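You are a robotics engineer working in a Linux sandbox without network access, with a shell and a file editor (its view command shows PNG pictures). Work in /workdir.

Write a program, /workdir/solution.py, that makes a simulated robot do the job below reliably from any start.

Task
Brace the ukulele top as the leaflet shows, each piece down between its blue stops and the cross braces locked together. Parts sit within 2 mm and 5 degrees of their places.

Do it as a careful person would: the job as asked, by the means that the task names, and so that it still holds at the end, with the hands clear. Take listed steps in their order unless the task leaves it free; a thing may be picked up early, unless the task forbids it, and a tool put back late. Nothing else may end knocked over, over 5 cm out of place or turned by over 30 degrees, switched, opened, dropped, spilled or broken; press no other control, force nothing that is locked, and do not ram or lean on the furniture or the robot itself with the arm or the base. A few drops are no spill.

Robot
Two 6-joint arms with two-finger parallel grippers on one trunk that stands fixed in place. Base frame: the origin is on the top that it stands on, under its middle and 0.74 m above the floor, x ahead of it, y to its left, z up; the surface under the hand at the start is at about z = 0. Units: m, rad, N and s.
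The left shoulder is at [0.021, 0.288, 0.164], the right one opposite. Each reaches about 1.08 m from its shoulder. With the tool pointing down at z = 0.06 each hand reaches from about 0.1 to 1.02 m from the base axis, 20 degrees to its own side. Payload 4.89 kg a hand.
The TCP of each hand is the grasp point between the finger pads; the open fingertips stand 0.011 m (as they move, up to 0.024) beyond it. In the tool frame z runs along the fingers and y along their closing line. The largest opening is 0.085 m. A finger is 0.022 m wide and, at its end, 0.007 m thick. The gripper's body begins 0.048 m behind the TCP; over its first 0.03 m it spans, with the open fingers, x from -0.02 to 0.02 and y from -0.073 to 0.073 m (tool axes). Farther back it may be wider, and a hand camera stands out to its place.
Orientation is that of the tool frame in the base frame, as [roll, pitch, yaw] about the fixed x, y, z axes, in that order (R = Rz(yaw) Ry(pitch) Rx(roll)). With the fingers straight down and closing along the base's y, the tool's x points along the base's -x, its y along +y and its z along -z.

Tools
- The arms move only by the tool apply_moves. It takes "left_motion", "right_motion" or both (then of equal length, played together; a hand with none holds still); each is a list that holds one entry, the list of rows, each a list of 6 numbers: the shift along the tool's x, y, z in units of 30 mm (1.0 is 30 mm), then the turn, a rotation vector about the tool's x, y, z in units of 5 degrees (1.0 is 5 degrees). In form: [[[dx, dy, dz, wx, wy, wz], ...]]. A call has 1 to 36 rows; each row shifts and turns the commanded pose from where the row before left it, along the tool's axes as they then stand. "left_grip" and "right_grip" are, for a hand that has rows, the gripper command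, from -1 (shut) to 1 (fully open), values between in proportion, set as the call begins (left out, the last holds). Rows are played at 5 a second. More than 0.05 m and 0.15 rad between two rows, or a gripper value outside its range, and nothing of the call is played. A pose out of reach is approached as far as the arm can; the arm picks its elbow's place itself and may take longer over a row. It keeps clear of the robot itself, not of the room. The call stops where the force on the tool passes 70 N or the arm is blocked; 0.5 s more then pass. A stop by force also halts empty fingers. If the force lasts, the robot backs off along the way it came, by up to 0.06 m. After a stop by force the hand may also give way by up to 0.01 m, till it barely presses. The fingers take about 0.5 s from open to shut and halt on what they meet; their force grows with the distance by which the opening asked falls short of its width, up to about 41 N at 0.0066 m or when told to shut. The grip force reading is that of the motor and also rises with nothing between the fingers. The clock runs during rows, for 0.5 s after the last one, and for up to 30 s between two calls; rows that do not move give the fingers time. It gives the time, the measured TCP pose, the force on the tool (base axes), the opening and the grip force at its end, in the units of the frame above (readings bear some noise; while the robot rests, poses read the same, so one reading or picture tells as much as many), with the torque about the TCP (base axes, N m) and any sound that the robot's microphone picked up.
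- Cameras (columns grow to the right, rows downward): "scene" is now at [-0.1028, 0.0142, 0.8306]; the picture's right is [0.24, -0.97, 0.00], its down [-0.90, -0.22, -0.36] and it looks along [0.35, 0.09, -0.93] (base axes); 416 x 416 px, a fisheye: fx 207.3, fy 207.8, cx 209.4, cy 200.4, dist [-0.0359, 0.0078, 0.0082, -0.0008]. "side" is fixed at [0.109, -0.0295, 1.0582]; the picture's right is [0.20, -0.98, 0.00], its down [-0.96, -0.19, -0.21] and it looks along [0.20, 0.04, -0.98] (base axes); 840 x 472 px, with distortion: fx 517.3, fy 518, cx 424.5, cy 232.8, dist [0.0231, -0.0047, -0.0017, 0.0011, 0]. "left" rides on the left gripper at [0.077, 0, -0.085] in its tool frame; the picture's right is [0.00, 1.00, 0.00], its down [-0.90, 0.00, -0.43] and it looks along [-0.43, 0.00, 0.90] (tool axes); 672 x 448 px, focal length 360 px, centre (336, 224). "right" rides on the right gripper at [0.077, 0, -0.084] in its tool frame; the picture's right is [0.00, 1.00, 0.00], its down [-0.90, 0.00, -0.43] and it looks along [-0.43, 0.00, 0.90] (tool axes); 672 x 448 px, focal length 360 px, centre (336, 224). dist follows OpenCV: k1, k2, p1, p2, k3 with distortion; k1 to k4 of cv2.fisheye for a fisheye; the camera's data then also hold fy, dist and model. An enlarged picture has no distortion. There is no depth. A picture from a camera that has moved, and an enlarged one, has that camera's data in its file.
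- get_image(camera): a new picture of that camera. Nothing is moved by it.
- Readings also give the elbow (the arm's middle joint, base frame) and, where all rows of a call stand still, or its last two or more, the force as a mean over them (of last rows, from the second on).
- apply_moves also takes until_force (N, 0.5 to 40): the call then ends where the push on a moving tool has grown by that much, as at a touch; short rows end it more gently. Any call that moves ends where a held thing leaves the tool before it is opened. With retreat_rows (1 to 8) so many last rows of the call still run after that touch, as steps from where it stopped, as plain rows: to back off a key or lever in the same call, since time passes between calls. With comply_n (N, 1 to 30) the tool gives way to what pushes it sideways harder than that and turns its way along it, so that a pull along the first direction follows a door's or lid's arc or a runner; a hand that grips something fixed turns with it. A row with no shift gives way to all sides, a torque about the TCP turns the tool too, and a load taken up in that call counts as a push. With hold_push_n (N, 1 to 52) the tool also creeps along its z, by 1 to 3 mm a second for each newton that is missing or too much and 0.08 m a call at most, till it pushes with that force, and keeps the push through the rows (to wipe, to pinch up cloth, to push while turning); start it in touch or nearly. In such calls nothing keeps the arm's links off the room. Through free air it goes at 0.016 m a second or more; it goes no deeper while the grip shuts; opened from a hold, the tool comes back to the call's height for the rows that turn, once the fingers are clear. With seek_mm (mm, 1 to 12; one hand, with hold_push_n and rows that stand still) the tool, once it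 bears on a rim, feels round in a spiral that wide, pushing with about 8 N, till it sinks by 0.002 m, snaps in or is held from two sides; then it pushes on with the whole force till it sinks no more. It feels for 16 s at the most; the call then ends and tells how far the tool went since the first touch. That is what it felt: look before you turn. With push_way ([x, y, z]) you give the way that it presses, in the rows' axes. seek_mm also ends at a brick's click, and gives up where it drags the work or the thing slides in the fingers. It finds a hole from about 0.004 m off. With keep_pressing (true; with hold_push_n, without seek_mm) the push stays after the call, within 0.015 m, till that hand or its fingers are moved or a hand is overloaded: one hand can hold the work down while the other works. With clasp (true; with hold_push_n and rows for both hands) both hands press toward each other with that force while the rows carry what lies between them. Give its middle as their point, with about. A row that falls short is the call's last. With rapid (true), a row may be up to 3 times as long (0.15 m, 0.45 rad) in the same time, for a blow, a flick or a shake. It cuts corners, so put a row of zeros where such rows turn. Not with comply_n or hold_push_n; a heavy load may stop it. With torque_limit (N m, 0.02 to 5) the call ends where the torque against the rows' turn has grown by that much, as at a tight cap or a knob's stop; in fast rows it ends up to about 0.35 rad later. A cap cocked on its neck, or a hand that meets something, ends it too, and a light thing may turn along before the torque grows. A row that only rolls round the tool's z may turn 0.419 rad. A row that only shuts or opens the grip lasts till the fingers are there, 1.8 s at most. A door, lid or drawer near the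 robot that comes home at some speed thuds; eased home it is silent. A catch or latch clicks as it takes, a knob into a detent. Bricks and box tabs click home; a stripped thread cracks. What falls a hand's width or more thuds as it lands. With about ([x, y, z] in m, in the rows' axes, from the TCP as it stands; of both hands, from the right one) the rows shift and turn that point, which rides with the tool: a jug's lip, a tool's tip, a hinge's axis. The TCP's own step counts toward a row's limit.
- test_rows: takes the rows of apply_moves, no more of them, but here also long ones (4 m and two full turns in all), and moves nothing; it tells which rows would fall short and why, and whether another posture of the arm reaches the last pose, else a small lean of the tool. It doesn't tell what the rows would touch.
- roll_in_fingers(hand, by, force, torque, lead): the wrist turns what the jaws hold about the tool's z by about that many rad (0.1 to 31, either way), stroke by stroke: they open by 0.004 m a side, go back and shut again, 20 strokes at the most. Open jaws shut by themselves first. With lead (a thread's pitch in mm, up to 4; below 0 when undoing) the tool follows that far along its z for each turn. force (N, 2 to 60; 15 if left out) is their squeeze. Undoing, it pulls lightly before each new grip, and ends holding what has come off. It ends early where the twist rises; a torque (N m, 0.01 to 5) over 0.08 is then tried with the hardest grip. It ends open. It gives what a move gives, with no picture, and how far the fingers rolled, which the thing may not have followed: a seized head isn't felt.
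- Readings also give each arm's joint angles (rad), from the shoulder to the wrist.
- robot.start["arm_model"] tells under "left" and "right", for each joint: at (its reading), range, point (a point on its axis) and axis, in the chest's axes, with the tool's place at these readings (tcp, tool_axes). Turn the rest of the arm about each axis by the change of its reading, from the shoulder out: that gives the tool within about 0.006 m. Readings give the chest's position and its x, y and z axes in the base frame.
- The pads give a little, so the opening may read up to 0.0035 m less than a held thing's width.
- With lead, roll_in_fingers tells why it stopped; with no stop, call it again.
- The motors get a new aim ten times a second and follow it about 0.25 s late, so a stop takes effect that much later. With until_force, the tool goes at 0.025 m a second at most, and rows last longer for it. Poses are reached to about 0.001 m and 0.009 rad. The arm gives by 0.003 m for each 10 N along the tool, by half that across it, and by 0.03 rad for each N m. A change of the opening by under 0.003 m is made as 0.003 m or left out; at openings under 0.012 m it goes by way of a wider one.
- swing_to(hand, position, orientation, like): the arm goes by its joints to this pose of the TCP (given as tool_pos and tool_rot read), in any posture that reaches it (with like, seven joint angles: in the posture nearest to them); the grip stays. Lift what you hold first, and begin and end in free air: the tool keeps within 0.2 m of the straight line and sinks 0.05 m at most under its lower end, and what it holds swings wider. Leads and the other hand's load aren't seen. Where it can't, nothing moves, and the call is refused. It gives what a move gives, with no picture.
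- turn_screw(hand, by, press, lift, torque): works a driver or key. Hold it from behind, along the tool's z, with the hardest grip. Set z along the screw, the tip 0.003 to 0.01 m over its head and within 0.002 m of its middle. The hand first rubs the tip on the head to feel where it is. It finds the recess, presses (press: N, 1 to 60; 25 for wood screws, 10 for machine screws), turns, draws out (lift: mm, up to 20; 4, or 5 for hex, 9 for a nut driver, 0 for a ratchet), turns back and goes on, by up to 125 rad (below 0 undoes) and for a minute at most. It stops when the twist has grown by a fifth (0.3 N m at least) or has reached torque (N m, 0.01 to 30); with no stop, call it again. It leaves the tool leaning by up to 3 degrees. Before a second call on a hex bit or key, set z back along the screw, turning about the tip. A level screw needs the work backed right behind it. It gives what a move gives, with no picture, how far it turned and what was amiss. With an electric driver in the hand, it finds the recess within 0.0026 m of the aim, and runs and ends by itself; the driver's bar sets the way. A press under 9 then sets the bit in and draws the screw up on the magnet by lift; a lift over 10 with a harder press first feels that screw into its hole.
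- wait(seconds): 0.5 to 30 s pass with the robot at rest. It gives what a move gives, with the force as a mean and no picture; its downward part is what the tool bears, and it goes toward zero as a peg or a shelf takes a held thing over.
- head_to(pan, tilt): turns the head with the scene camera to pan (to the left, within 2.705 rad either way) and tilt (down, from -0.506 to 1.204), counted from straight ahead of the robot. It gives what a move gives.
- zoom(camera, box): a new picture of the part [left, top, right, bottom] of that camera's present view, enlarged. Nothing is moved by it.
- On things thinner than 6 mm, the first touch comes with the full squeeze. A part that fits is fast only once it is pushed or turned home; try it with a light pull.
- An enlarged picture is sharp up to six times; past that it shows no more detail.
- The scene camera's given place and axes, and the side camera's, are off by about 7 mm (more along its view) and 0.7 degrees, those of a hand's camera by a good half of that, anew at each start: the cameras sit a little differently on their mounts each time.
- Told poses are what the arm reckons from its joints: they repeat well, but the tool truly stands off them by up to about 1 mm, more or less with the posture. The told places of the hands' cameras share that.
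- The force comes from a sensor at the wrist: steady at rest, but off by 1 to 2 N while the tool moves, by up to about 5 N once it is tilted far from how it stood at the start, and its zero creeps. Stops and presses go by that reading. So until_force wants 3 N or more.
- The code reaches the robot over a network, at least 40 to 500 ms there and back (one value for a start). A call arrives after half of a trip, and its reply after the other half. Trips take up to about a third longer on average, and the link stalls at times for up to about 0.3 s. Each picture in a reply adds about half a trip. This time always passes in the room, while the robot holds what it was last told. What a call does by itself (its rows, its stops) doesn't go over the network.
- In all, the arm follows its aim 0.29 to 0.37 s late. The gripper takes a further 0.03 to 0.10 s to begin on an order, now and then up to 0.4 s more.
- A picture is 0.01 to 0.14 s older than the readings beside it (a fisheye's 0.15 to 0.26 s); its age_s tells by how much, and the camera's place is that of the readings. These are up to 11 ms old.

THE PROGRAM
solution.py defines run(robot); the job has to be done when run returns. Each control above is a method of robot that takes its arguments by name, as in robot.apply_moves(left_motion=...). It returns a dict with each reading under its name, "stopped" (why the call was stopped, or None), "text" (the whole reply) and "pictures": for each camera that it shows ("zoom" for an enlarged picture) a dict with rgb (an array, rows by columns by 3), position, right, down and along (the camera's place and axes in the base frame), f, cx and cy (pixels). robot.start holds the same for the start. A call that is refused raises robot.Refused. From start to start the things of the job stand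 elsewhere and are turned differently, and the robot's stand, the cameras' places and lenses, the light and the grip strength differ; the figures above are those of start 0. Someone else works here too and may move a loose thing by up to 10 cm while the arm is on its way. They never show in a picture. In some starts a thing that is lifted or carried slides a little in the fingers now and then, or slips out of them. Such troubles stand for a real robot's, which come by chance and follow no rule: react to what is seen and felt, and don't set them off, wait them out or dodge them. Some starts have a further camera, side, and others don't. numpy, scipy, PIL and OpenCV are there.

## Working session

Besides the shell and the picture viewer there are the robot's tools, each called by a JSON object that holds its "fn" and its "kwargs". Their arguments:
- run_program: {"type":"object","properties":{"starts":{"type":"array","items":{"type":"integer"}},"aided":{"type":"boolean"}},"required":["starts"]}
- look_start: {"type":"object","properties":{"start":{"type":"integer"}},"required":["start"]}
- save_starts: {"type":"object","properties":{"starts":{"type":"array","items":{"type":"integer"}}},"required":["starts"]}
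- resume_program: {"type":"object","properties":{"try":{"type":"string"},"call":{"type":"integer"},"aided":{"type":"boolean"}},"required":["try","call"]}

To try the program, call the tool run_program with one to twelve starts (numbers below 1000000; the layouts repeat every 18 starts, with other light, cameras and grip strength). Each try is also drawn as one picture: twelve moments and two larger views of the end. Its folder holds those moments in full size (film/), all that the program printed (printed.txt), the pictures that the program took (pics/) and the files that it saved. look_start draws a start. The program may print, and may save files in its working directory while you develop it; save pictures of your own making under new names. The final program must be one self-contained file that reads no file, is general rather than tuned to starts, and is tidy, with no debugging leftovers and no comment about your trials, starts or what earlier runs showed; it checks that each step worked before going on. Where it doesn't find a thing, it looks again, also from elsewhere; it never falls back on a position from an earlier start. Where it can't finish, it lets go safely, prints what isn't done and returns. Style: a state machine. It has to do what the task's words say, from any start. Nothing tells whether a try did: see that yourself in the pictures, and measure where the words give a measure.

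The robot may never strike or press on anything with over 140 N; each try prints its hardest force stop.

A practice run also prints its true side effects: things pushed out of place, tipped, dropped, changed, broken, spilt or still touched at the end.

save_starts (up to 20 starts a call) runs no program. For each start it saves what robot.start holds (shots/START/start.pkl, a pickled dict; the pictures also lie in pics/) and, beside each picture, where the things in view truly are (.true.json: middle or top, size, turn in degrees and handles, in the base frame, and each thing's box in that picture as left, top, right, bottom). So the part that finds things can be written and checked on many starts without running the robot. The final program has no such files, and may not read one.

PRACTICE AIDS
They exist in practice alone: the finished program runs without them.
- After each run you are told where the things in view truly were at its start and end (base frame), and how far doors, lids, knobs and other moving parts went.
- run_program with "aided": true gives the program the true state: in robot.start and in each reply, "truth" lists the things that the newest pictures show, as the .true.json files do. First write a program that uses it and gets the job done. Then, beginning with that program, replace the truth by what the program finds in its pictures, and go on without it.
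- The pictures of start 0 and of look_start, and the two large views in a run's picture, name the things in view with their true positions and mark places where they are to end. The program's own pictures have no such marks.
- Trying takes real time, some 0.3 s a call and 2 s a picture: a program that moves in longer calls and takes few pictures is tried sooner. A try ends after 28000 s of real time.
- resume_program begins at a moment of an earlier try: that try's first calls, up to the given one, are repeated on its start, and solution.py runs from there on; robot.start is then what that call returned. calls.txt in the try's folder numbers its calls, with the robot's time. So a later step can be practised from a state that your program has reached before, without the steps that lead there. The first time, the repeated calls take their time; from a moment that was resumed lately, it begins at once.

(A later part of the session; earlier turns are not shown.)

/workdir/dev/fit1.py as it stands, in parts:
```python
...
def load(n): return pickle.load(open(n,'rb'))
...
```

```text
truly, at the start (base frame, m): lower cross brace middle [0.425, -0.138, 0.008], turned 7.0 degrees; upper cross brace middle [0.376, -0.214, 0.008], turned -17.0 degrees; straight brace middle [0.628, -0.187, 0.008], turned 28.0 degrees; bridge plate middle [0.391, 0.297, 0.012], turned -75.0 degrees; ukulele neck block middle [0.29, 0.307, 0.026], turned 161.0 degrees; ukulele end block middle [0.461, 0.344, 0.029], turned -87.0 degrees; leaflet middle [0.698, 0.108, 0.133], turned -91.0 degrees; bridge plate rest middle [0.391, 0.297, 0.005], turned -75.0 degrees; wing nut middle [0.418, -0.34, 0.009], turned -54.0 degrees; wing nut middle [0.368, -0.34, 0.009], turned -66.0 degrees; drilled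 fretboard middle [0.528, -0.57, 0.015], turned -90.0 degrees; fretboard rest middle [0.503, -0.57, 0.006], turned -90.0 degrees; truss rod middle [0.465, -0.57, 0.017], turned -90.0 degrees; wing nut middle [0.318, -0.34, 0.009], turned -78.0 degrees
truly, at the end (base frame, m): lower cross brace middle [0.425, -0.138, 0.008], turned 7.0 degrees; upper cross brace middle [0.376, -0.214, 0.008], turned -17.0 degrees; straight brace middle [0.628, -0.187, 0.008], turned 28.0 degrees; bridge plate middle [0.391, 0.297, 0.012], turned -75.0 degrees; ukulele neck block middle [0.29, 0.307, 0.026], turned 161.0 degrees; ukulele end block middle [0.461, 0.344, 0.029], turned -87.0 degrees; wing nut middle [0.368, -0.34, 0.009], turned -66.0 degrees; wing nut middle [0.318, -0.34, 0.009], turned -78.0 degrees; wing nut middle [0.418, -0.34, 0.009], turned -54.0 degrees; wing nut middle [0.268, -0.34, 0.009], turned -90.0 degrees; bridge plate rest middle [0.391, 0.297, 0.005], turned -75.0 degrees; scrap tray middle [0.253, 0.52, 0.015], turned -90.0 degrees; truss rod middle [0.465, -0.57, 0.017], turned -90.0 degrees; drilled fretboard middle [0.528, -0.57, 0.015], turned -90.0 degrees; fretboard rest middle [0.503, -0.57, 0.006], turned -90.0 degrees
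left [0.5191 0.2125 0.36  ] [-0.1 -0.5 -0.3  0.   0.   0. ] None [-0.3, 0.7, -0.5] 0.0853
left [0.36 0.35 0.36] [-0.1 -0.9  0.1  0.6 -0.  -0.6] None [0.0, -0.5, -0.4] 0.0853
right [ 0.6513 -0.2915  0.36  ] [ 0.3  0.  -0.3  0.   0.   0. ] None [0.2, -0.4, -0.7] 0.0853
right [ 0.36 -0.3   0.36] [-0.1  0.2  0.5 -0.4  2.  -2.6] None [0.3, -0.1, 0.2] 0.0853
left [0.36 0.29 0.36] [ 0.4 -0.1 -0.2 -3.6 -3.   0.2] None [0.2, 0.9, -0.2] 0.0853
left [0.36 0.02 0.36] [ 0.6  0.1 -0.1 -3.6 -3.   0.2] None [0.2, 0.3, -0.2] 0.0853
left [0.32 0.05 0.3 ] [-0.1 -0.8 -0.6 -1.6 -0.   0.4] None [-0.4, 0.3, 0.0] 0.0853
left [0.32 0.1  0.34] [-0.2 -0.2 -0.1  3.9 -1.   0.5] None [0.6, -0.6, -0.1] 0.0853
left [0.35 0.08 0.3 ] [-0.3  0.1 -0.4  3.6  4.   1.8] None [0.1, 0.0, 0.4] 0.0853
left [0.36 0.35 0.36] [-0.4 -0.5 -0.7  3.6  4.   1.8] None [-0.1, -0.2, -0.3] 0.0853
left [0.401 0.297 0.3  ] [-0.1 -0.1 -0.8 -3.6  1.   3.6] None [-0.3, 0.3, 0.3] 0.0853
left [0.401 0.297 0.14 ] [ 0.4 -0.2 -1.1 -3.6  1.   3.6] None [0.0, 0.0, 0.3] 0.0853
left [0.36 0.38 0.36] [ 0.  -1.  -0.8 -3.6  1.   3.6] None [-0.3, 0.2, 0.4] 0.0853
right [ 0.36 -0.19  0.36] [-0.2 -0.1  0.2 -5.6 -2.  -0.2] None [0.2, -0.2, -0.1] 0.0853
right [0.36 0.08 0.36] [ 0.5  0.1 -0.2 -1.6  2.   1.8] None [0.0, -0.4, -0.1] 0.0853
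right [0.32 0.05 0.3 ] [-0.4  0.7 -0.1 -1.6  4.  -0.4] None [0.5, 0.3, 0.3] 0.0853
right [0.35 0.02 0.3 ] [-0.7 -0.8 -0.7 -3.6 -3.   0.2] None [-0.1, 0.4, -0.1] 0.0853
right [ 0.36 -0.25  0.36] [-0.1  0.3 -0.2 -0.4 -2.   0.2] None [-0.1, 0.7, -0.3] 0.0853
right [ 0.435 -0.158  0.3  ] [ 0.2 -0.1 -0.3 -1.6 -4.  -0.6] None [-0.3, -0.1, 0.0] 0.0853
right [ 0.435 -0.158  0.14 ] [ 0.   0.1 -0.4 -1.6 -4.  -0.6] None [0.1, -0.3, 0.0] 0.0853
right [ 0.36 -0.38  0.36] [ 0.8  0.4 -0.1 -3.6 -4.  -0.6] None [0.4, 0.2, -0.7] 0.0853

start 10: the program ran to its end; ended at 69 s after 34 calls; force stops 0; side effects: none; picture: runs/007_start10/film.png
truly, at the start (base frame, m): lower cross brace middle [0.32, -0.108, 0.008], turned -2.0 degrees; upper cross brace middle [0.327, -0.193, 0.008], turned -29.0 degrees; straight brace middle [0.532, -0.156, 0.008], turned 14.0 degrees; bridge plate middle [0.27, 0.36, 0.012], turned -92.0 degrees; ukulele neck block middle [0.334, 0.472, 0.026], turned -15.0 degrees; ukulele end block middle [0.364, 0.362, 0.029], turned -89.0 degrees; leaflet middle [0.622, 0.178, 0.133], turned -93.0 degrees; bridge plate rest middle [0.27, 0.36, 0.005], turned -92.0 degrees; scrap tray middle [0.203, 0.57, 0.015], turned -90.0 degrees; wing nut middle [0.368, -0.29, 0.009], turned -54.0 degrees
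truly, at the end (base frame, m): lower cross brace middle [0.32, -0.108, 0.008], turned -2.0 degrees; upper cross brace middle [0.327, -0.193, 0.008], turned -29.0 degrees; straight brace middle [0.532, -0.156, 0.008], turned 14.0 degrees; bridge plate middle [0.27, 0.36, 0.012], turned -92.0 degrees; ukulele neck block middle [0.334, 0.472, 0.026], turned -15.0 degrees; ukulele end block middle [0.364, 0.362, 0.029], turned -89.0 degrees; wing nut middle [0.368, -0.29, 0.009], turned -54.0 degrees; wing nut middle [0.318, -0.29, 0.009], turned -66.0 degrees; bridge plate rest middle [0.27, 0.36, 0.005], turned -92.0 degrees; truss rod middle [0.415, -0.52, 0.017], turned -90.0 degrees; wing nut middle [0.268, -0.29, 0.009], turned -78.0 degrees; drilled fretboard middle [0.478, -0.52, 0.015], turned -90.0 degrees; wing nut middle [0.218, -0.29, 0.009], turned -90.0 degrees; fretboard rest middle [0.453, -0.52, 0.006], turned -90.0 degrees; leaflet middle [0.622, 0.178, 0.133], turned -93.0 degrees; scrap tray middle [0.203, 0.57, 0.015], turned -90.0 degrees
left [0.4525 0.3867 0.36  ] [ 0.1 -0.1 -0.4  0.   0.   0. ] None [-0.2, 0.1, 0.4] 0.0852
left [0.36 0.35 0.36] [ 0.1 -0.6  0.3  0.6  2.   1.6] None [-0.3, -0.4, 0.2] 0.0852
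right [ 0.5541 -0.0916  0.36  ] [ 0.1 -0.1  0.3  0.   0.   0. ] None [-1.0, 0.2, -0.3] 0.0852
right [ 0.36 -0.3   0.36] [ 0.6  0.7  0.4  1.6 -2.  -0.6] None [-0.2, 0.3, -0.3] 0.0852
left [0.36 0.29 0.36] [ 0.2  0.2  0.  -1.6 -3.   3.2] None [-0.2, 0.2, 0.4] 0.0852
left [0.36 0.02 0.36] [ 0.2 -0.1  0.2 -1.6 -3.   3.2] None [-0.4, 0.7, 0.0] 0.0852
left [0.32 0.05 0.3 ] [-0.7 -0.8  0.   1.6  2.   0.6] None [-0.1, -0.3, 0.6] 0.0852
left [0.32 0.1  0.34] [-0.5 -0.6 -0.2  1.3  1.   3.2] None [-0.7, -0.1, 0.9] 0.0852
left [0.35 0.08 0.3 ] [-0.1  0.4 -0.2 -1.6 -0.   1.8] None [-0.4, 0.4, 0.9] 0.0852
left [0.36 0.35 0.36] [-0.1  0.  -0.9 -0.4 -1.   1.8] None [0.2, 0.2, 0.4] 0.0852
left [0.28 0.36 0.3 ] [ 0.1 -0.3 -0.7  0.6 -5.   0.6] None [0.6, 0.0, 0.5] 0.0852
left [0.28 0.36 0.14] [-0.3 -0.4 -0.8  1.6 -2.  -0.6] None [0.0, -0.3, 1.0] 0.0852
left [0.36 0.38 0.36] [ 0.5 -0.3 -0.7  1.6 -2.  -0.6] None [0.0, -0.2, -0.2] 0.0852
right [ 0.36 -0.19  0.36] [ 0.2 -0.1  0.5 -3.6 -3.  -0.2] None [-0.7, -0.7, -0.3] 0.0852
right [0.36 0.08 0.36] [ 0.5 -0.7  0.5  1.6 -0.  -0.2] None [-0.5, -0.6, 0.7] 0.0852
right [0.32 0.05 0.3 ] [0.7 0.5 0.1 3.6 0.  3.6] None [-0.1, -0.3, 0.0] 0.0852
right [0.35 0.02 0.3 ] [ 0.3  0.5 -0.1 -1.6 -2.   5.2] None [-1.0, 0.2, -0.4] 0.0852
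right [ 0.36 -0.25  0.36] [ 0.   1.  -0.4 -3.6 -0.   5.2] None [-0.6, -0.4, -0.8] 0.0852
right [ 0.33  -0.128  0.3  ] [ 0.4  0.7 -0.4  1.6 -0.  -1.6] None [-0.3, -1.1, 0.2] 0.0852
right [ 0.33  -0.128  0.14 ] [ 1.5  0.  -0.7  1.6 -0.  -1.6] None [-0.6, -0.5, 0.5] 0.0852
right [ 0.36 -0.38  0.36] [-0.4 -0.3  0.5  1.6  2.  -1.6] None [-0.5, 0.7, -0.3] 0.0852

start 11: the program ran to its end; ended at 68 s after 34 calls; force stops 0; side effects: none; picture: runs/007_start11/film.png
truly, at the start (base frame, m): lower cross brace middle [0.404, -0.127, 0.008], turned -3.0 degrees; upper cross brace middle [0.357, -0.214, 0.008], turned 11.0 degrees; straight brace middle [0.526, -0.211, 0.008], turned 136.0 degrees; bridge plate middle [0.33, 0.309, 0.012], turned -61.0 degrees; ukulele neck block middle [0.519, 0.31, 0.026], turned -82.0 degrees; ukulele end block middle [0.451, 0.319, 0.029], turned -84.0 degrees; leaflet middle [0.692, 0.07, 0.133], turned -90.0 degrees; bridge plate rest middle [0.33, 0.309, 0.005], turned -61.0 degrees; wing nut middle [0.418, -0.34, 0.009], turned -54.0 degrees; wing nut middle [0.368, -0.34, 0.009], turned -66.0 degrees; wing nut middle [0.318, -0.34, 0.009], turned -78.0 degrees
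truly, at the end (base frame, m): lower cross brace middle [0.404, -0.127, 0.008], turned -3.0 degrees; upper cross brace middle [0.357, -0.214, 0.008], turned 11.0 degrees; straight brace middle [0.526, -0.211, 0.008], turned 136.0 degrees; bridge plate middle [0.33, 0.309, 0.012], turned -61.0 degrees; ukulele neck block middle [0.519, 0.31, 0.026], turned -82.0 degrees; ukulele end block middle [0.451, 0.319, 0.029], turned -84.0 degrees; wing nut middle [0.368, -0.34, 0.009], turned -66.0 degrees; wing nut middle [0.318, -0.34, 0.009], turned -78.0 degrees; wing nut middle [0.418, -0.34, 0.009], turned -54.0 degrees; bridge plate rest middle [0.33, 0.309, 0.005], turned -61.0 degrees; wing nut middle [0.268, -0.34, 0.009], turned -90.0 degrees; scrap tray middle [0.253, 0.52, 0.015], turned -90.0 degrees; truss rod middle [0.465, -0.57, 0.017], turned -90.0 degrees; drilled fretboard middle [0.528, -0.57, 0.015], turned -90.0 degrees; fretboard rest middle [0.503, -0.57, 0.006], turned -90.0 degrees
left [0.5131 0.2272 0.36  ] [ 0.1 -0.2  0.1  0.   0.   0. ] None [-0.2, 0.3, -0.2] 0.0853
left [0.36 0.35 0.36] [ 0.5 -0.1  0.   0.4  0.   0.4] None [-0.1, 0.4, -0.1] 0.0853
right [ 0.5806 -0.2609  0.36  ] [0.2 0.  0.  0.  0.  0. ] None [-0.1, 0.2, -0.4] 0.0853
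right [ 0.36 -0.3   0.36] [ 0.6  0.   0.4 -0.6  0.  -0.6] None [0.3, 0.4, 0.1] 0.0853
left [0.36 0.29 0.36] [-0.5  0.1  0.2 -1.6  2.   3.2] None [-0.5, 0.5, 0.6] 0.0853
left [0.36 0.02 0.36] [ 0.   0.3  0.  -1.6  2.   5.2] None [0.2, 0.6, -0.1] 0.0853
left [0.32 0.05 0.3 ] [ 0.1 -0.2 -0.2 -1.6  3.   0.4] None [-0.5, 0.2, 0.0] 0.0853
left [0.32 0.1  0.34] [-0.   0.2 -0.9  2.1  4.   3.2] None [0.1, 2.6, 0.8] 0.0853
left [0.35 0.08 0.3 ] [-0.2  0.3 -0.3  0.6 -2.  -0.2] None [-0.4, 0.2, 0.1] 0.0853
left [0.36 0.35 0.36] [ 0.3 -0.2 -0.4  0.6 -2.  -0.2] None [-0.7, 0.5, -0.1] 0.0853
left [0.34  0.309 0.3  ] [ 0.4  0.3 -0.9 -0.6 -0.   3.6] None [-0.4, 0.3, 0.2] 0.0853
left [0.34  0.309 0.14 ] [ 0.3  0.2 -0.5 -0.6 -0.   3.6] None [-0.6, 0.5, -0.2] 0.0853
left [0.36 0.38 0.36] [ 0.3  0.2 -0.7 -0.6 -0.   3.6] None [-0.4, 0.1, 0.4] 0.0853
right [ 0.36 -0.19  0.36] [-0.5  0.   0.6  3.6 -2.  -5.2] None [0.0, -0.4, 0.1] 0.0853
right [0.36 0.08 0.36] [ 0.2  0.1  0.5  3.6 -2.  -5.2] None [0.0, -0.5, -0.7] 0.0853
right [0.32 0.05 0.3 ] [-0.1  0.1 -0.3  2.6 -2.   5.6] None [-0.4, 0.1, -0.1] 0.0853
right [0.35 0.02 0.3 ] [-0.3 -0.3  0.1 -0.6  3.   4.2] None [-0.4, 0.0, -0.5] 0.0853
right [ 0.36 -0.25  0.36] [ 0.   0.5  0.  -0.6  3.   4.2] None [-0.5, 0.7, -0.3] 0.0853
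right [ 0.414 -0.147  0.3  ] [-0.1  0.2 -0.3  1.6  3.  -1.6] None [-0.3, -0.1, -0.5] 0.0853
right [ 0.414 -0.147  0.14 ] [ 0.   0.  -0.6  1.6  3.  -1.6] None [-0.2, 0.1, 0.0] 0.0853
right [ 0.36 -0.38  0.36] [ 0.3 -0.2 -0.1  2.6  3.  -1.6] None [-0.4, 0.6, -0.4] 0.0853
```

```bash
cd /workdir; ls runs; cat runs/007_start0/printed.txt
```

```text
002_start0
003_start0
005_start0
006_start0
007_start0
007_start1
007_start10
007_start11
007_start2
007_start3
007_start4
007_start5
007_start6
007_start7
007_start8
007_start9
left [0.5435 0.1394 0.36  ] [ 0.2 -0.2  0.1  0.   0.   0. ] None [0.4, 0.0, -0.6] 0.0851
left [0.36 0.35 0.36] [-0.1 -0.2  0.6  0.4 -0.  -0.6] None [0.3, -0.2, 0.1] 0.0851
right [ 0.6531 -0.2811  0.36  ] [-0.1 -0.1  0.3  0.   0.   0. ] None [-0.5, 0.0, 0.3] 0.0851
right [ 0.36 -0.3   0.36] [-0.3  0.1  0.3 -0.4  0.  -0.4] None [0.6, -0.5, 0.3] 0.0851
left [0.36 0.29 0.36] [-0.2  0.2  0.2 -1.6  2.   2.2] None [0.2, 0.1, -0.2] 0.0851
left [0.36 0.02 0.36] [ 0.3  0.1 -0.4 -1.6  2.   2.2] None [0.0, 0.8, 0.3] 0.0851
left [0.32 0.05 0.3 ] [ 0.  -0.6 -0.7 -1.6  4.  -0.6] None [0.4, -0.1, 0.2] 0.0851
left [0.32 0.1  0.34] [-1.1 -0.1 -0.4  3.8  1.   0.4] None [0.6, -0.1, -0.3] 0.0851
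left [0.35 0.08 0.3 ] [-0.6  0.4 -0.3 -0.6  0.  -1.2] None [-0.2, 0.3, 0.3] 0.0851
left [0.36 0.35 0.36] [-0.7 -0.4 -0.5 -0.6  0.  -1.2] None [0.1, -0.1, 0.4] 0.0851
left [0.337 0.303 0.3  ] [-0.1 -0.5 -1.   0.4  0.   0.6] None [0.1, 0.3, 0.3] 0.0851
left [0.337 0.303 0.14 ] [ 0.  -0.5 -0.7  0.4  0.   1.6] None [-0.2, 0.1, 0.5] 0.0851
left [0.36 0.38 0.36] [ 0.  -0.5 -0.4  0.4  2.   1.6] None [-0.3, 0.1, -0.8] 0.0851
right [ 0.36 -0.19  0.36] [-0.1  0.2  0.3  1.6 -3.  -0.2] None [-0.1, -0.4, 0.3] 0.0851
right [0.36 0.08 0.36] [ 0.4  0.3 -0.1 -3.6  2.  -0.2] None [0.0, 0.2, 0.4] 0.0851
right [0.32 0.05 0.3 ] [-0.7  0.6 -0.8 -3.6  2.   1.6] None [-0.1, 0.1, 0.4] 0.0851
right [0.35 0.02 0.3 ] [ 0.  -0.6 -0.5 -3.6 -3.  -1.8] None [-0.3, 0.0, 0.4] 0.0851
right [ 0.36 -0.25  0.36] [-0.2 -0.1 -0.4 -0.6 -2.  -1.8] None [-0.8, 0.0, 0.0] 0.0851
right [ 0.289 -0.199  0.3  ] [-0.5 -0.2 -1.   1.6  2.   3.6] None [-0.1, -0.3, 0.5] 0.0851
right [ 0.289 -0.199  0.14 ] [-0.1 -0.2 -0.5  1.6  2.   1.6] None [-0.1, -0.3, 0.8] 0.0851
right [ 0.36 -0.38  0.36] [-0.5 -0.3 -0.3 -1.6 -0.   1.6] None [-0.7, 0.0, 0.5] 0.0851
```

```bash
cd /workdir; cat > dev/pk2png.py <<'E'
import sys, pickle, cv2, numpy as np
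out=sys.argv[1]; cols=int(sys.argv[2]); sc=float(sys.argv[3]); fs=sys.argv[4:]
ims=[cv2.resize(pickle.load(open(f,'rb'))['pic']['rgb'][...,::-1],None,fx=sc,fy=sc,interpolation=cv2.INTER_AREA) for f in fs]
while len(ims)%cols: ims.append(np.zeros_like(ims[0]))
cv2.imwrite(out,np.vstack([np.hstack(ims[j:j+cols]) for j in range(0,len(ims),cols)]))
E
python3 dev/pk2png.py view/a.png 3 0.8 runs/007_start5/{left_zone0,left_leaf,right_zone0}.pkl runs/007_start8/{left_zone1,right_board0,right_zone1}.pkl runs/007_start10/{left_near,left_leaf,right_near}.pkl runs/007_start2/{left_zone0,left_leaf,right_board2}.pkl
```

```text
(no output)
```

View /workdir/view/a.png

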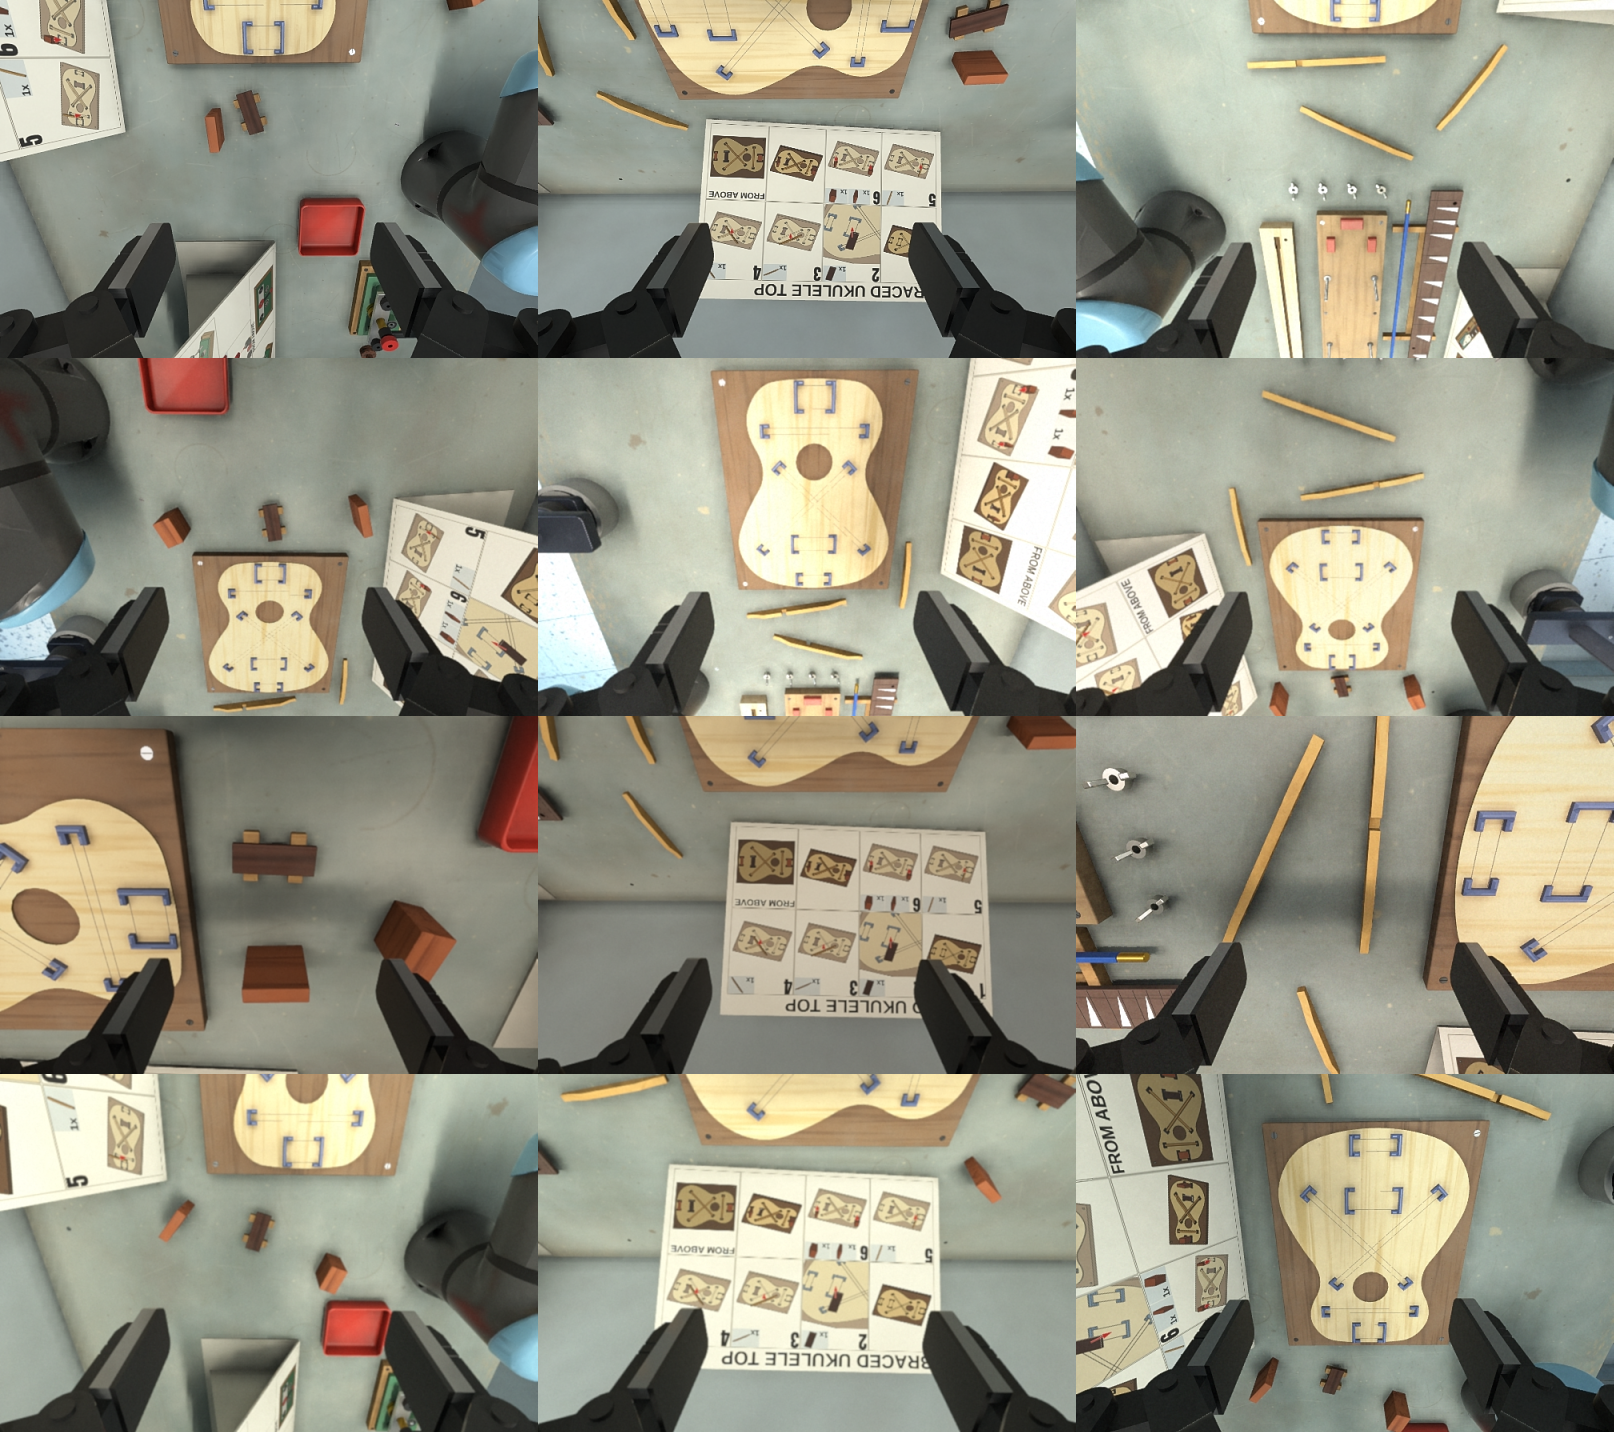

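```bash
cd /workdir && ls -la . src dev view | head -120 && cat src/*.py && cat dev/arm0.py
```

```text
.:
total 44
drwxr-xr-x  9 agent agent 4096 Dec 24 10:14 .
drwxr-xr-x 22 root  root  4096 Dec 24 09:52 ..
drwxr-xr-x  2 agent agent 4096 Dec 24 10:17 dev
drwxr-xr-x  2 agent agent 4096 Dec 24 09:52 pics
drwxr-xr-x 18 agent agent 4096 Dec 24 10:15 runs
drwxr-xr-x 40 agent agent 4096 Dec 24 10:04 shots
-rw-r--r--  1 agent agent 6520 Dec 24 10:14 solution.py
drwxr-xr-x  2 agent agent 4096 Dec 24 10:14 src
drwxr-xr-x  3 agent agent 4096 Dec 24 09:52 start0
drwxr-xr-x  2 agent agent 4096 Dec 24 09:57 view

dev:
total 36
drwxr-xr-x 2 agent agent 4096 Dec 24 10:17 .
drwxr-xr-x 9 agent agent 4096 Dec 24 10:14 ..
-rw-r--r-- 1 agent agent 3989 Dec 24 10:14 arm0.py
-rw-r--r-- 1 agent agent 2630 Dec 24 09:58 base.py
-rw-r--r-- 1 agent agent 5599 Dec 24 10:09 fit1.py
-rw-r--r-- 1 agent agent  384 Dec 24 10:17 pk2png.py
-rw-r--r-- 1 agent agent 1445 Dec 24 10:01 t1.py
-rw-r--r-- 1 agent agent  526 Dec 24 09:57 tile.py

src:
total 16
drwxr-xr-x 2 agent agent 4096 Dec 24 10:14 .
drwxr-xr-x 9 agent agent 4096 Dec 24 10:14 ..
-rw-r--r-- 1 agent agent  150 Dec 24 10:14 00_head.py
-rw-r--r-- 1 agent agent 1261 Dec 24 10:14 10_geometry.py

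view:
total 18832
drwxr-xr-x 2 agent agent    4096 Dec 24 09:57 .
drwxr-xr-x 9 agent agent    4096 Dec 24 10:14 ..
-rw-r--r-- 1 agent agent 3328382 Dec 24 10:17 a.png
-rw-r--r-- 1 agent agent 1974452 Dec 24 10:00 b.png
-rw-r--r-- 1 agent agent 3153306 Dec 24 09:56 scenes.png
-rw-r--r-- 1 agent agent 3653003 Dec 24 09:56 sides0.png
-rw-r--r-- 1 agent agent 3593639 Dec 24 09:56 sides1.png
-rw-r--r-- 1 agent agent 3562291 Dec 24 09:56 sides2.png
import math

import cv2
import numpy as np
from numpy.linalg import norm
from scipy.spatial.transform import Rotation

MM = 0.001
DEG = math.pi / 180


# ---------------------------------------------------------------- poses

def pose(x=0.0, y=0.0, z=0.0, yaw=0.0):
    c, s = math.cos(yaw), math.sin(yaw)
    return np.array([[c, -s, 0, x], [s, c, 0, y], [0, 0, 1, z], [0, 0, 0, 1.0]])


def twist(x=0.0, y=0.0, z=0.0, rx=0.0, ry=0.0, rz=0.0):
    """The pose made of a shift and a rotation vector."""
    T = pose(x, y, z)
    T[:3, :3] = cv2.Rodrigues(np.array([rx, ry, rz], float))[0]
    return T


def inverse(T):
    I = np.eye(4)
    I[:3, :3] = T[:3, :3].T
    I[:3, 3] = -T[:3, :3].T @ T[:3, 3]
    return I


def offset(A, B):
    """Shift and rotation vector that lead from A to B, in A's axes."""
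    D = inverse(A) @ B
    return np.r_[D[:3, 3], Rotation.from_matrix(D[:3, :3]).as_rotvec()]


def apply(T, points):
    return points @ T[:3, :3].T + T[:3, 3]


def heading(T):
    return math.atan2(T[1, 0], T[0, 0])


def wrap(angle):
    return (angle + math.pi) % (2 * math.pi) - math.pi


def raised(T, by):
    return pose(z=by) @ T


def apart(A, B):
    return float(norm(A[:3, 3] - B[:3, 3]))


FLIP = np.diag([1.0, -1.0, -1.0, 1.0])


def hanging(x, y, z, towards):
    """A tool pose with the fingers down and the camera on the side `towards`."""
    return pose(x, y, z, towards) @ FLIP


class Arm:
    def __init__(self, rig, name):
        self.rig, self.name = rig, name
        model = rig.reply["arm_model"][name]
        real = [i for i, a in enumerate(model["axis"]) if norm(a) > 0.5]
        self.real = real
        chest = np.array(rig.reply["chest position"])
        self.zero = np.array(model["at"])[real]
        self.limits = np.array(model["range"])[real]
        self.pivots = np.array(model["point"])[real] + chest
        self.axes = np.array(model["axis"])[real]
        self.axes /= norm(self.axes, axis=1)[:, None]
        self.home = self.tool
        self.aim = self.tool

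    @property
    def tool(self):
        T = pose(*self.rig.reply[self.name + "_tool_pos"])
        T[:3, :3] = Rotation.from_euler("xyz", self.rig.reply[self.name + "_tool_rot"]).as_matrix()
        return T

    @property
    def joints(self):
        return np.array(self.rig.reply[self.name + "_joint angles"])[self.real]

    def forward(self, q):
        T, pivots, axes = np.eye(4), [], []
        for p, a, angle in zip(self.pivots, self.axes, q - self.zero):
            pivots.append(apply(T, p))
            axes.append(T[:3, :3] @ a)
            step = twist(0, 0, 0, *(a * angle))
            step[:3, 3] = p - step[:3, :3] @ p
            T = T @ step
        return T @ self.home, np.array(pivots), np.array(axes)

    def solve(self, target, q):
        for _ in range(40):
            T, pivots, axes = self.forward(q)
            e = offset(T, target)
            if norm(e) < 3e-4:
                return q
            J = np.hstack([np.cross(axes, T[:3, 3] - pivots) @ T[:3, :3], axes @ T[:3, :3]]).T
            step = np.linalg.solve(J.T @ J + 1e-5 * np.eye(6), J.T @ e)
            q = q + step * min(1, 0.5 / abs(step).max())
        return None

    def line(self, start, q, goal, pace=0.04):
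        end = self.solve(goal, q)
        end[5] = wrap(end[5])
        turn = self.axes[0, 2] * (end[0] - q[0]) + self.forward(q)[2][5, 2] * (end[5] - q[5])
        turn += wrap(heading(goal) - heading(start) - turn)
        lean = offset(pose(yaw=turn) @ start, goal)[3:]
        n = max(apart(start, goal) / pace, (abs(turn) + norm(lean)) / 0.13)
        n = math.ceil(n) + 2
        steps = np.minimum(np.minimum(np.arange(n), np.arange(n)[::-1]) * 0.4 + 0.3, 1)
        path = []
        for t in np.cumsum(steps) / steps.sum():
            T = pose(yaw=turn * t) @ start @ twist(0, 0, 0, *(lean * t))
            T[:3, 3] = start[:3, 3] + t * (goal[:3, 3] - start[:3, 3])
            path.append(T)
        return path

    def play(self, path, opening=None, **options):
        for i in range(0, len(path), 36):
            rows = []
            for T in path[i:i + 36]:
                rows.append((offset(self.aim, T) / ([0.03] * 3 + [5 * DEG] * 3)).tolist())
                self.aim = T
            call = {self.name + "_motion": [rows], **options}
            if opening is not None:
                call[self.name + "_grip"] = float(opening / 0.0425 - 1)
            self.rig.reply = self.rig.robot.apply_moves(**call)
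        e = offset(self.aim, self.tool)
        print(self.name, np.round(self.aim[:3,3],4), np.round(e*1000,1), self.rig.reply['stopped'], self.rig.reply[self.name+'_wrist_force'], self.rig.reply[self.name+'_grip_width'])
        if self.rig.reply['stopped'] or norm(e[:3])>0.0015: self.aim = self.tool

    def go(self, goal, **kw):
        self.play(self.line(self.aim, self.joints, goal) + [goal] * 2, **kw)

    def snap(self, name, box=None):
        import pickle
        r = self.rig.robot.get_image(camera=self.name) if box is None else self.rig.robot.zoom(camera=self.name, box=box)
        pic = list(r['pictures'].values())[0]
        pickle.dump({'pic': pic, 'truth': r.get('truth'), 'hand': self.name, 'read': {k: v for k, v in self.rig.reply.items() if k != 'pictures'}}, open(name + '.pkl', 'wb'))
        return r


class Rig:
    def __init__(self, robot):
        self.robot, self.reply = robot, robot.start
```

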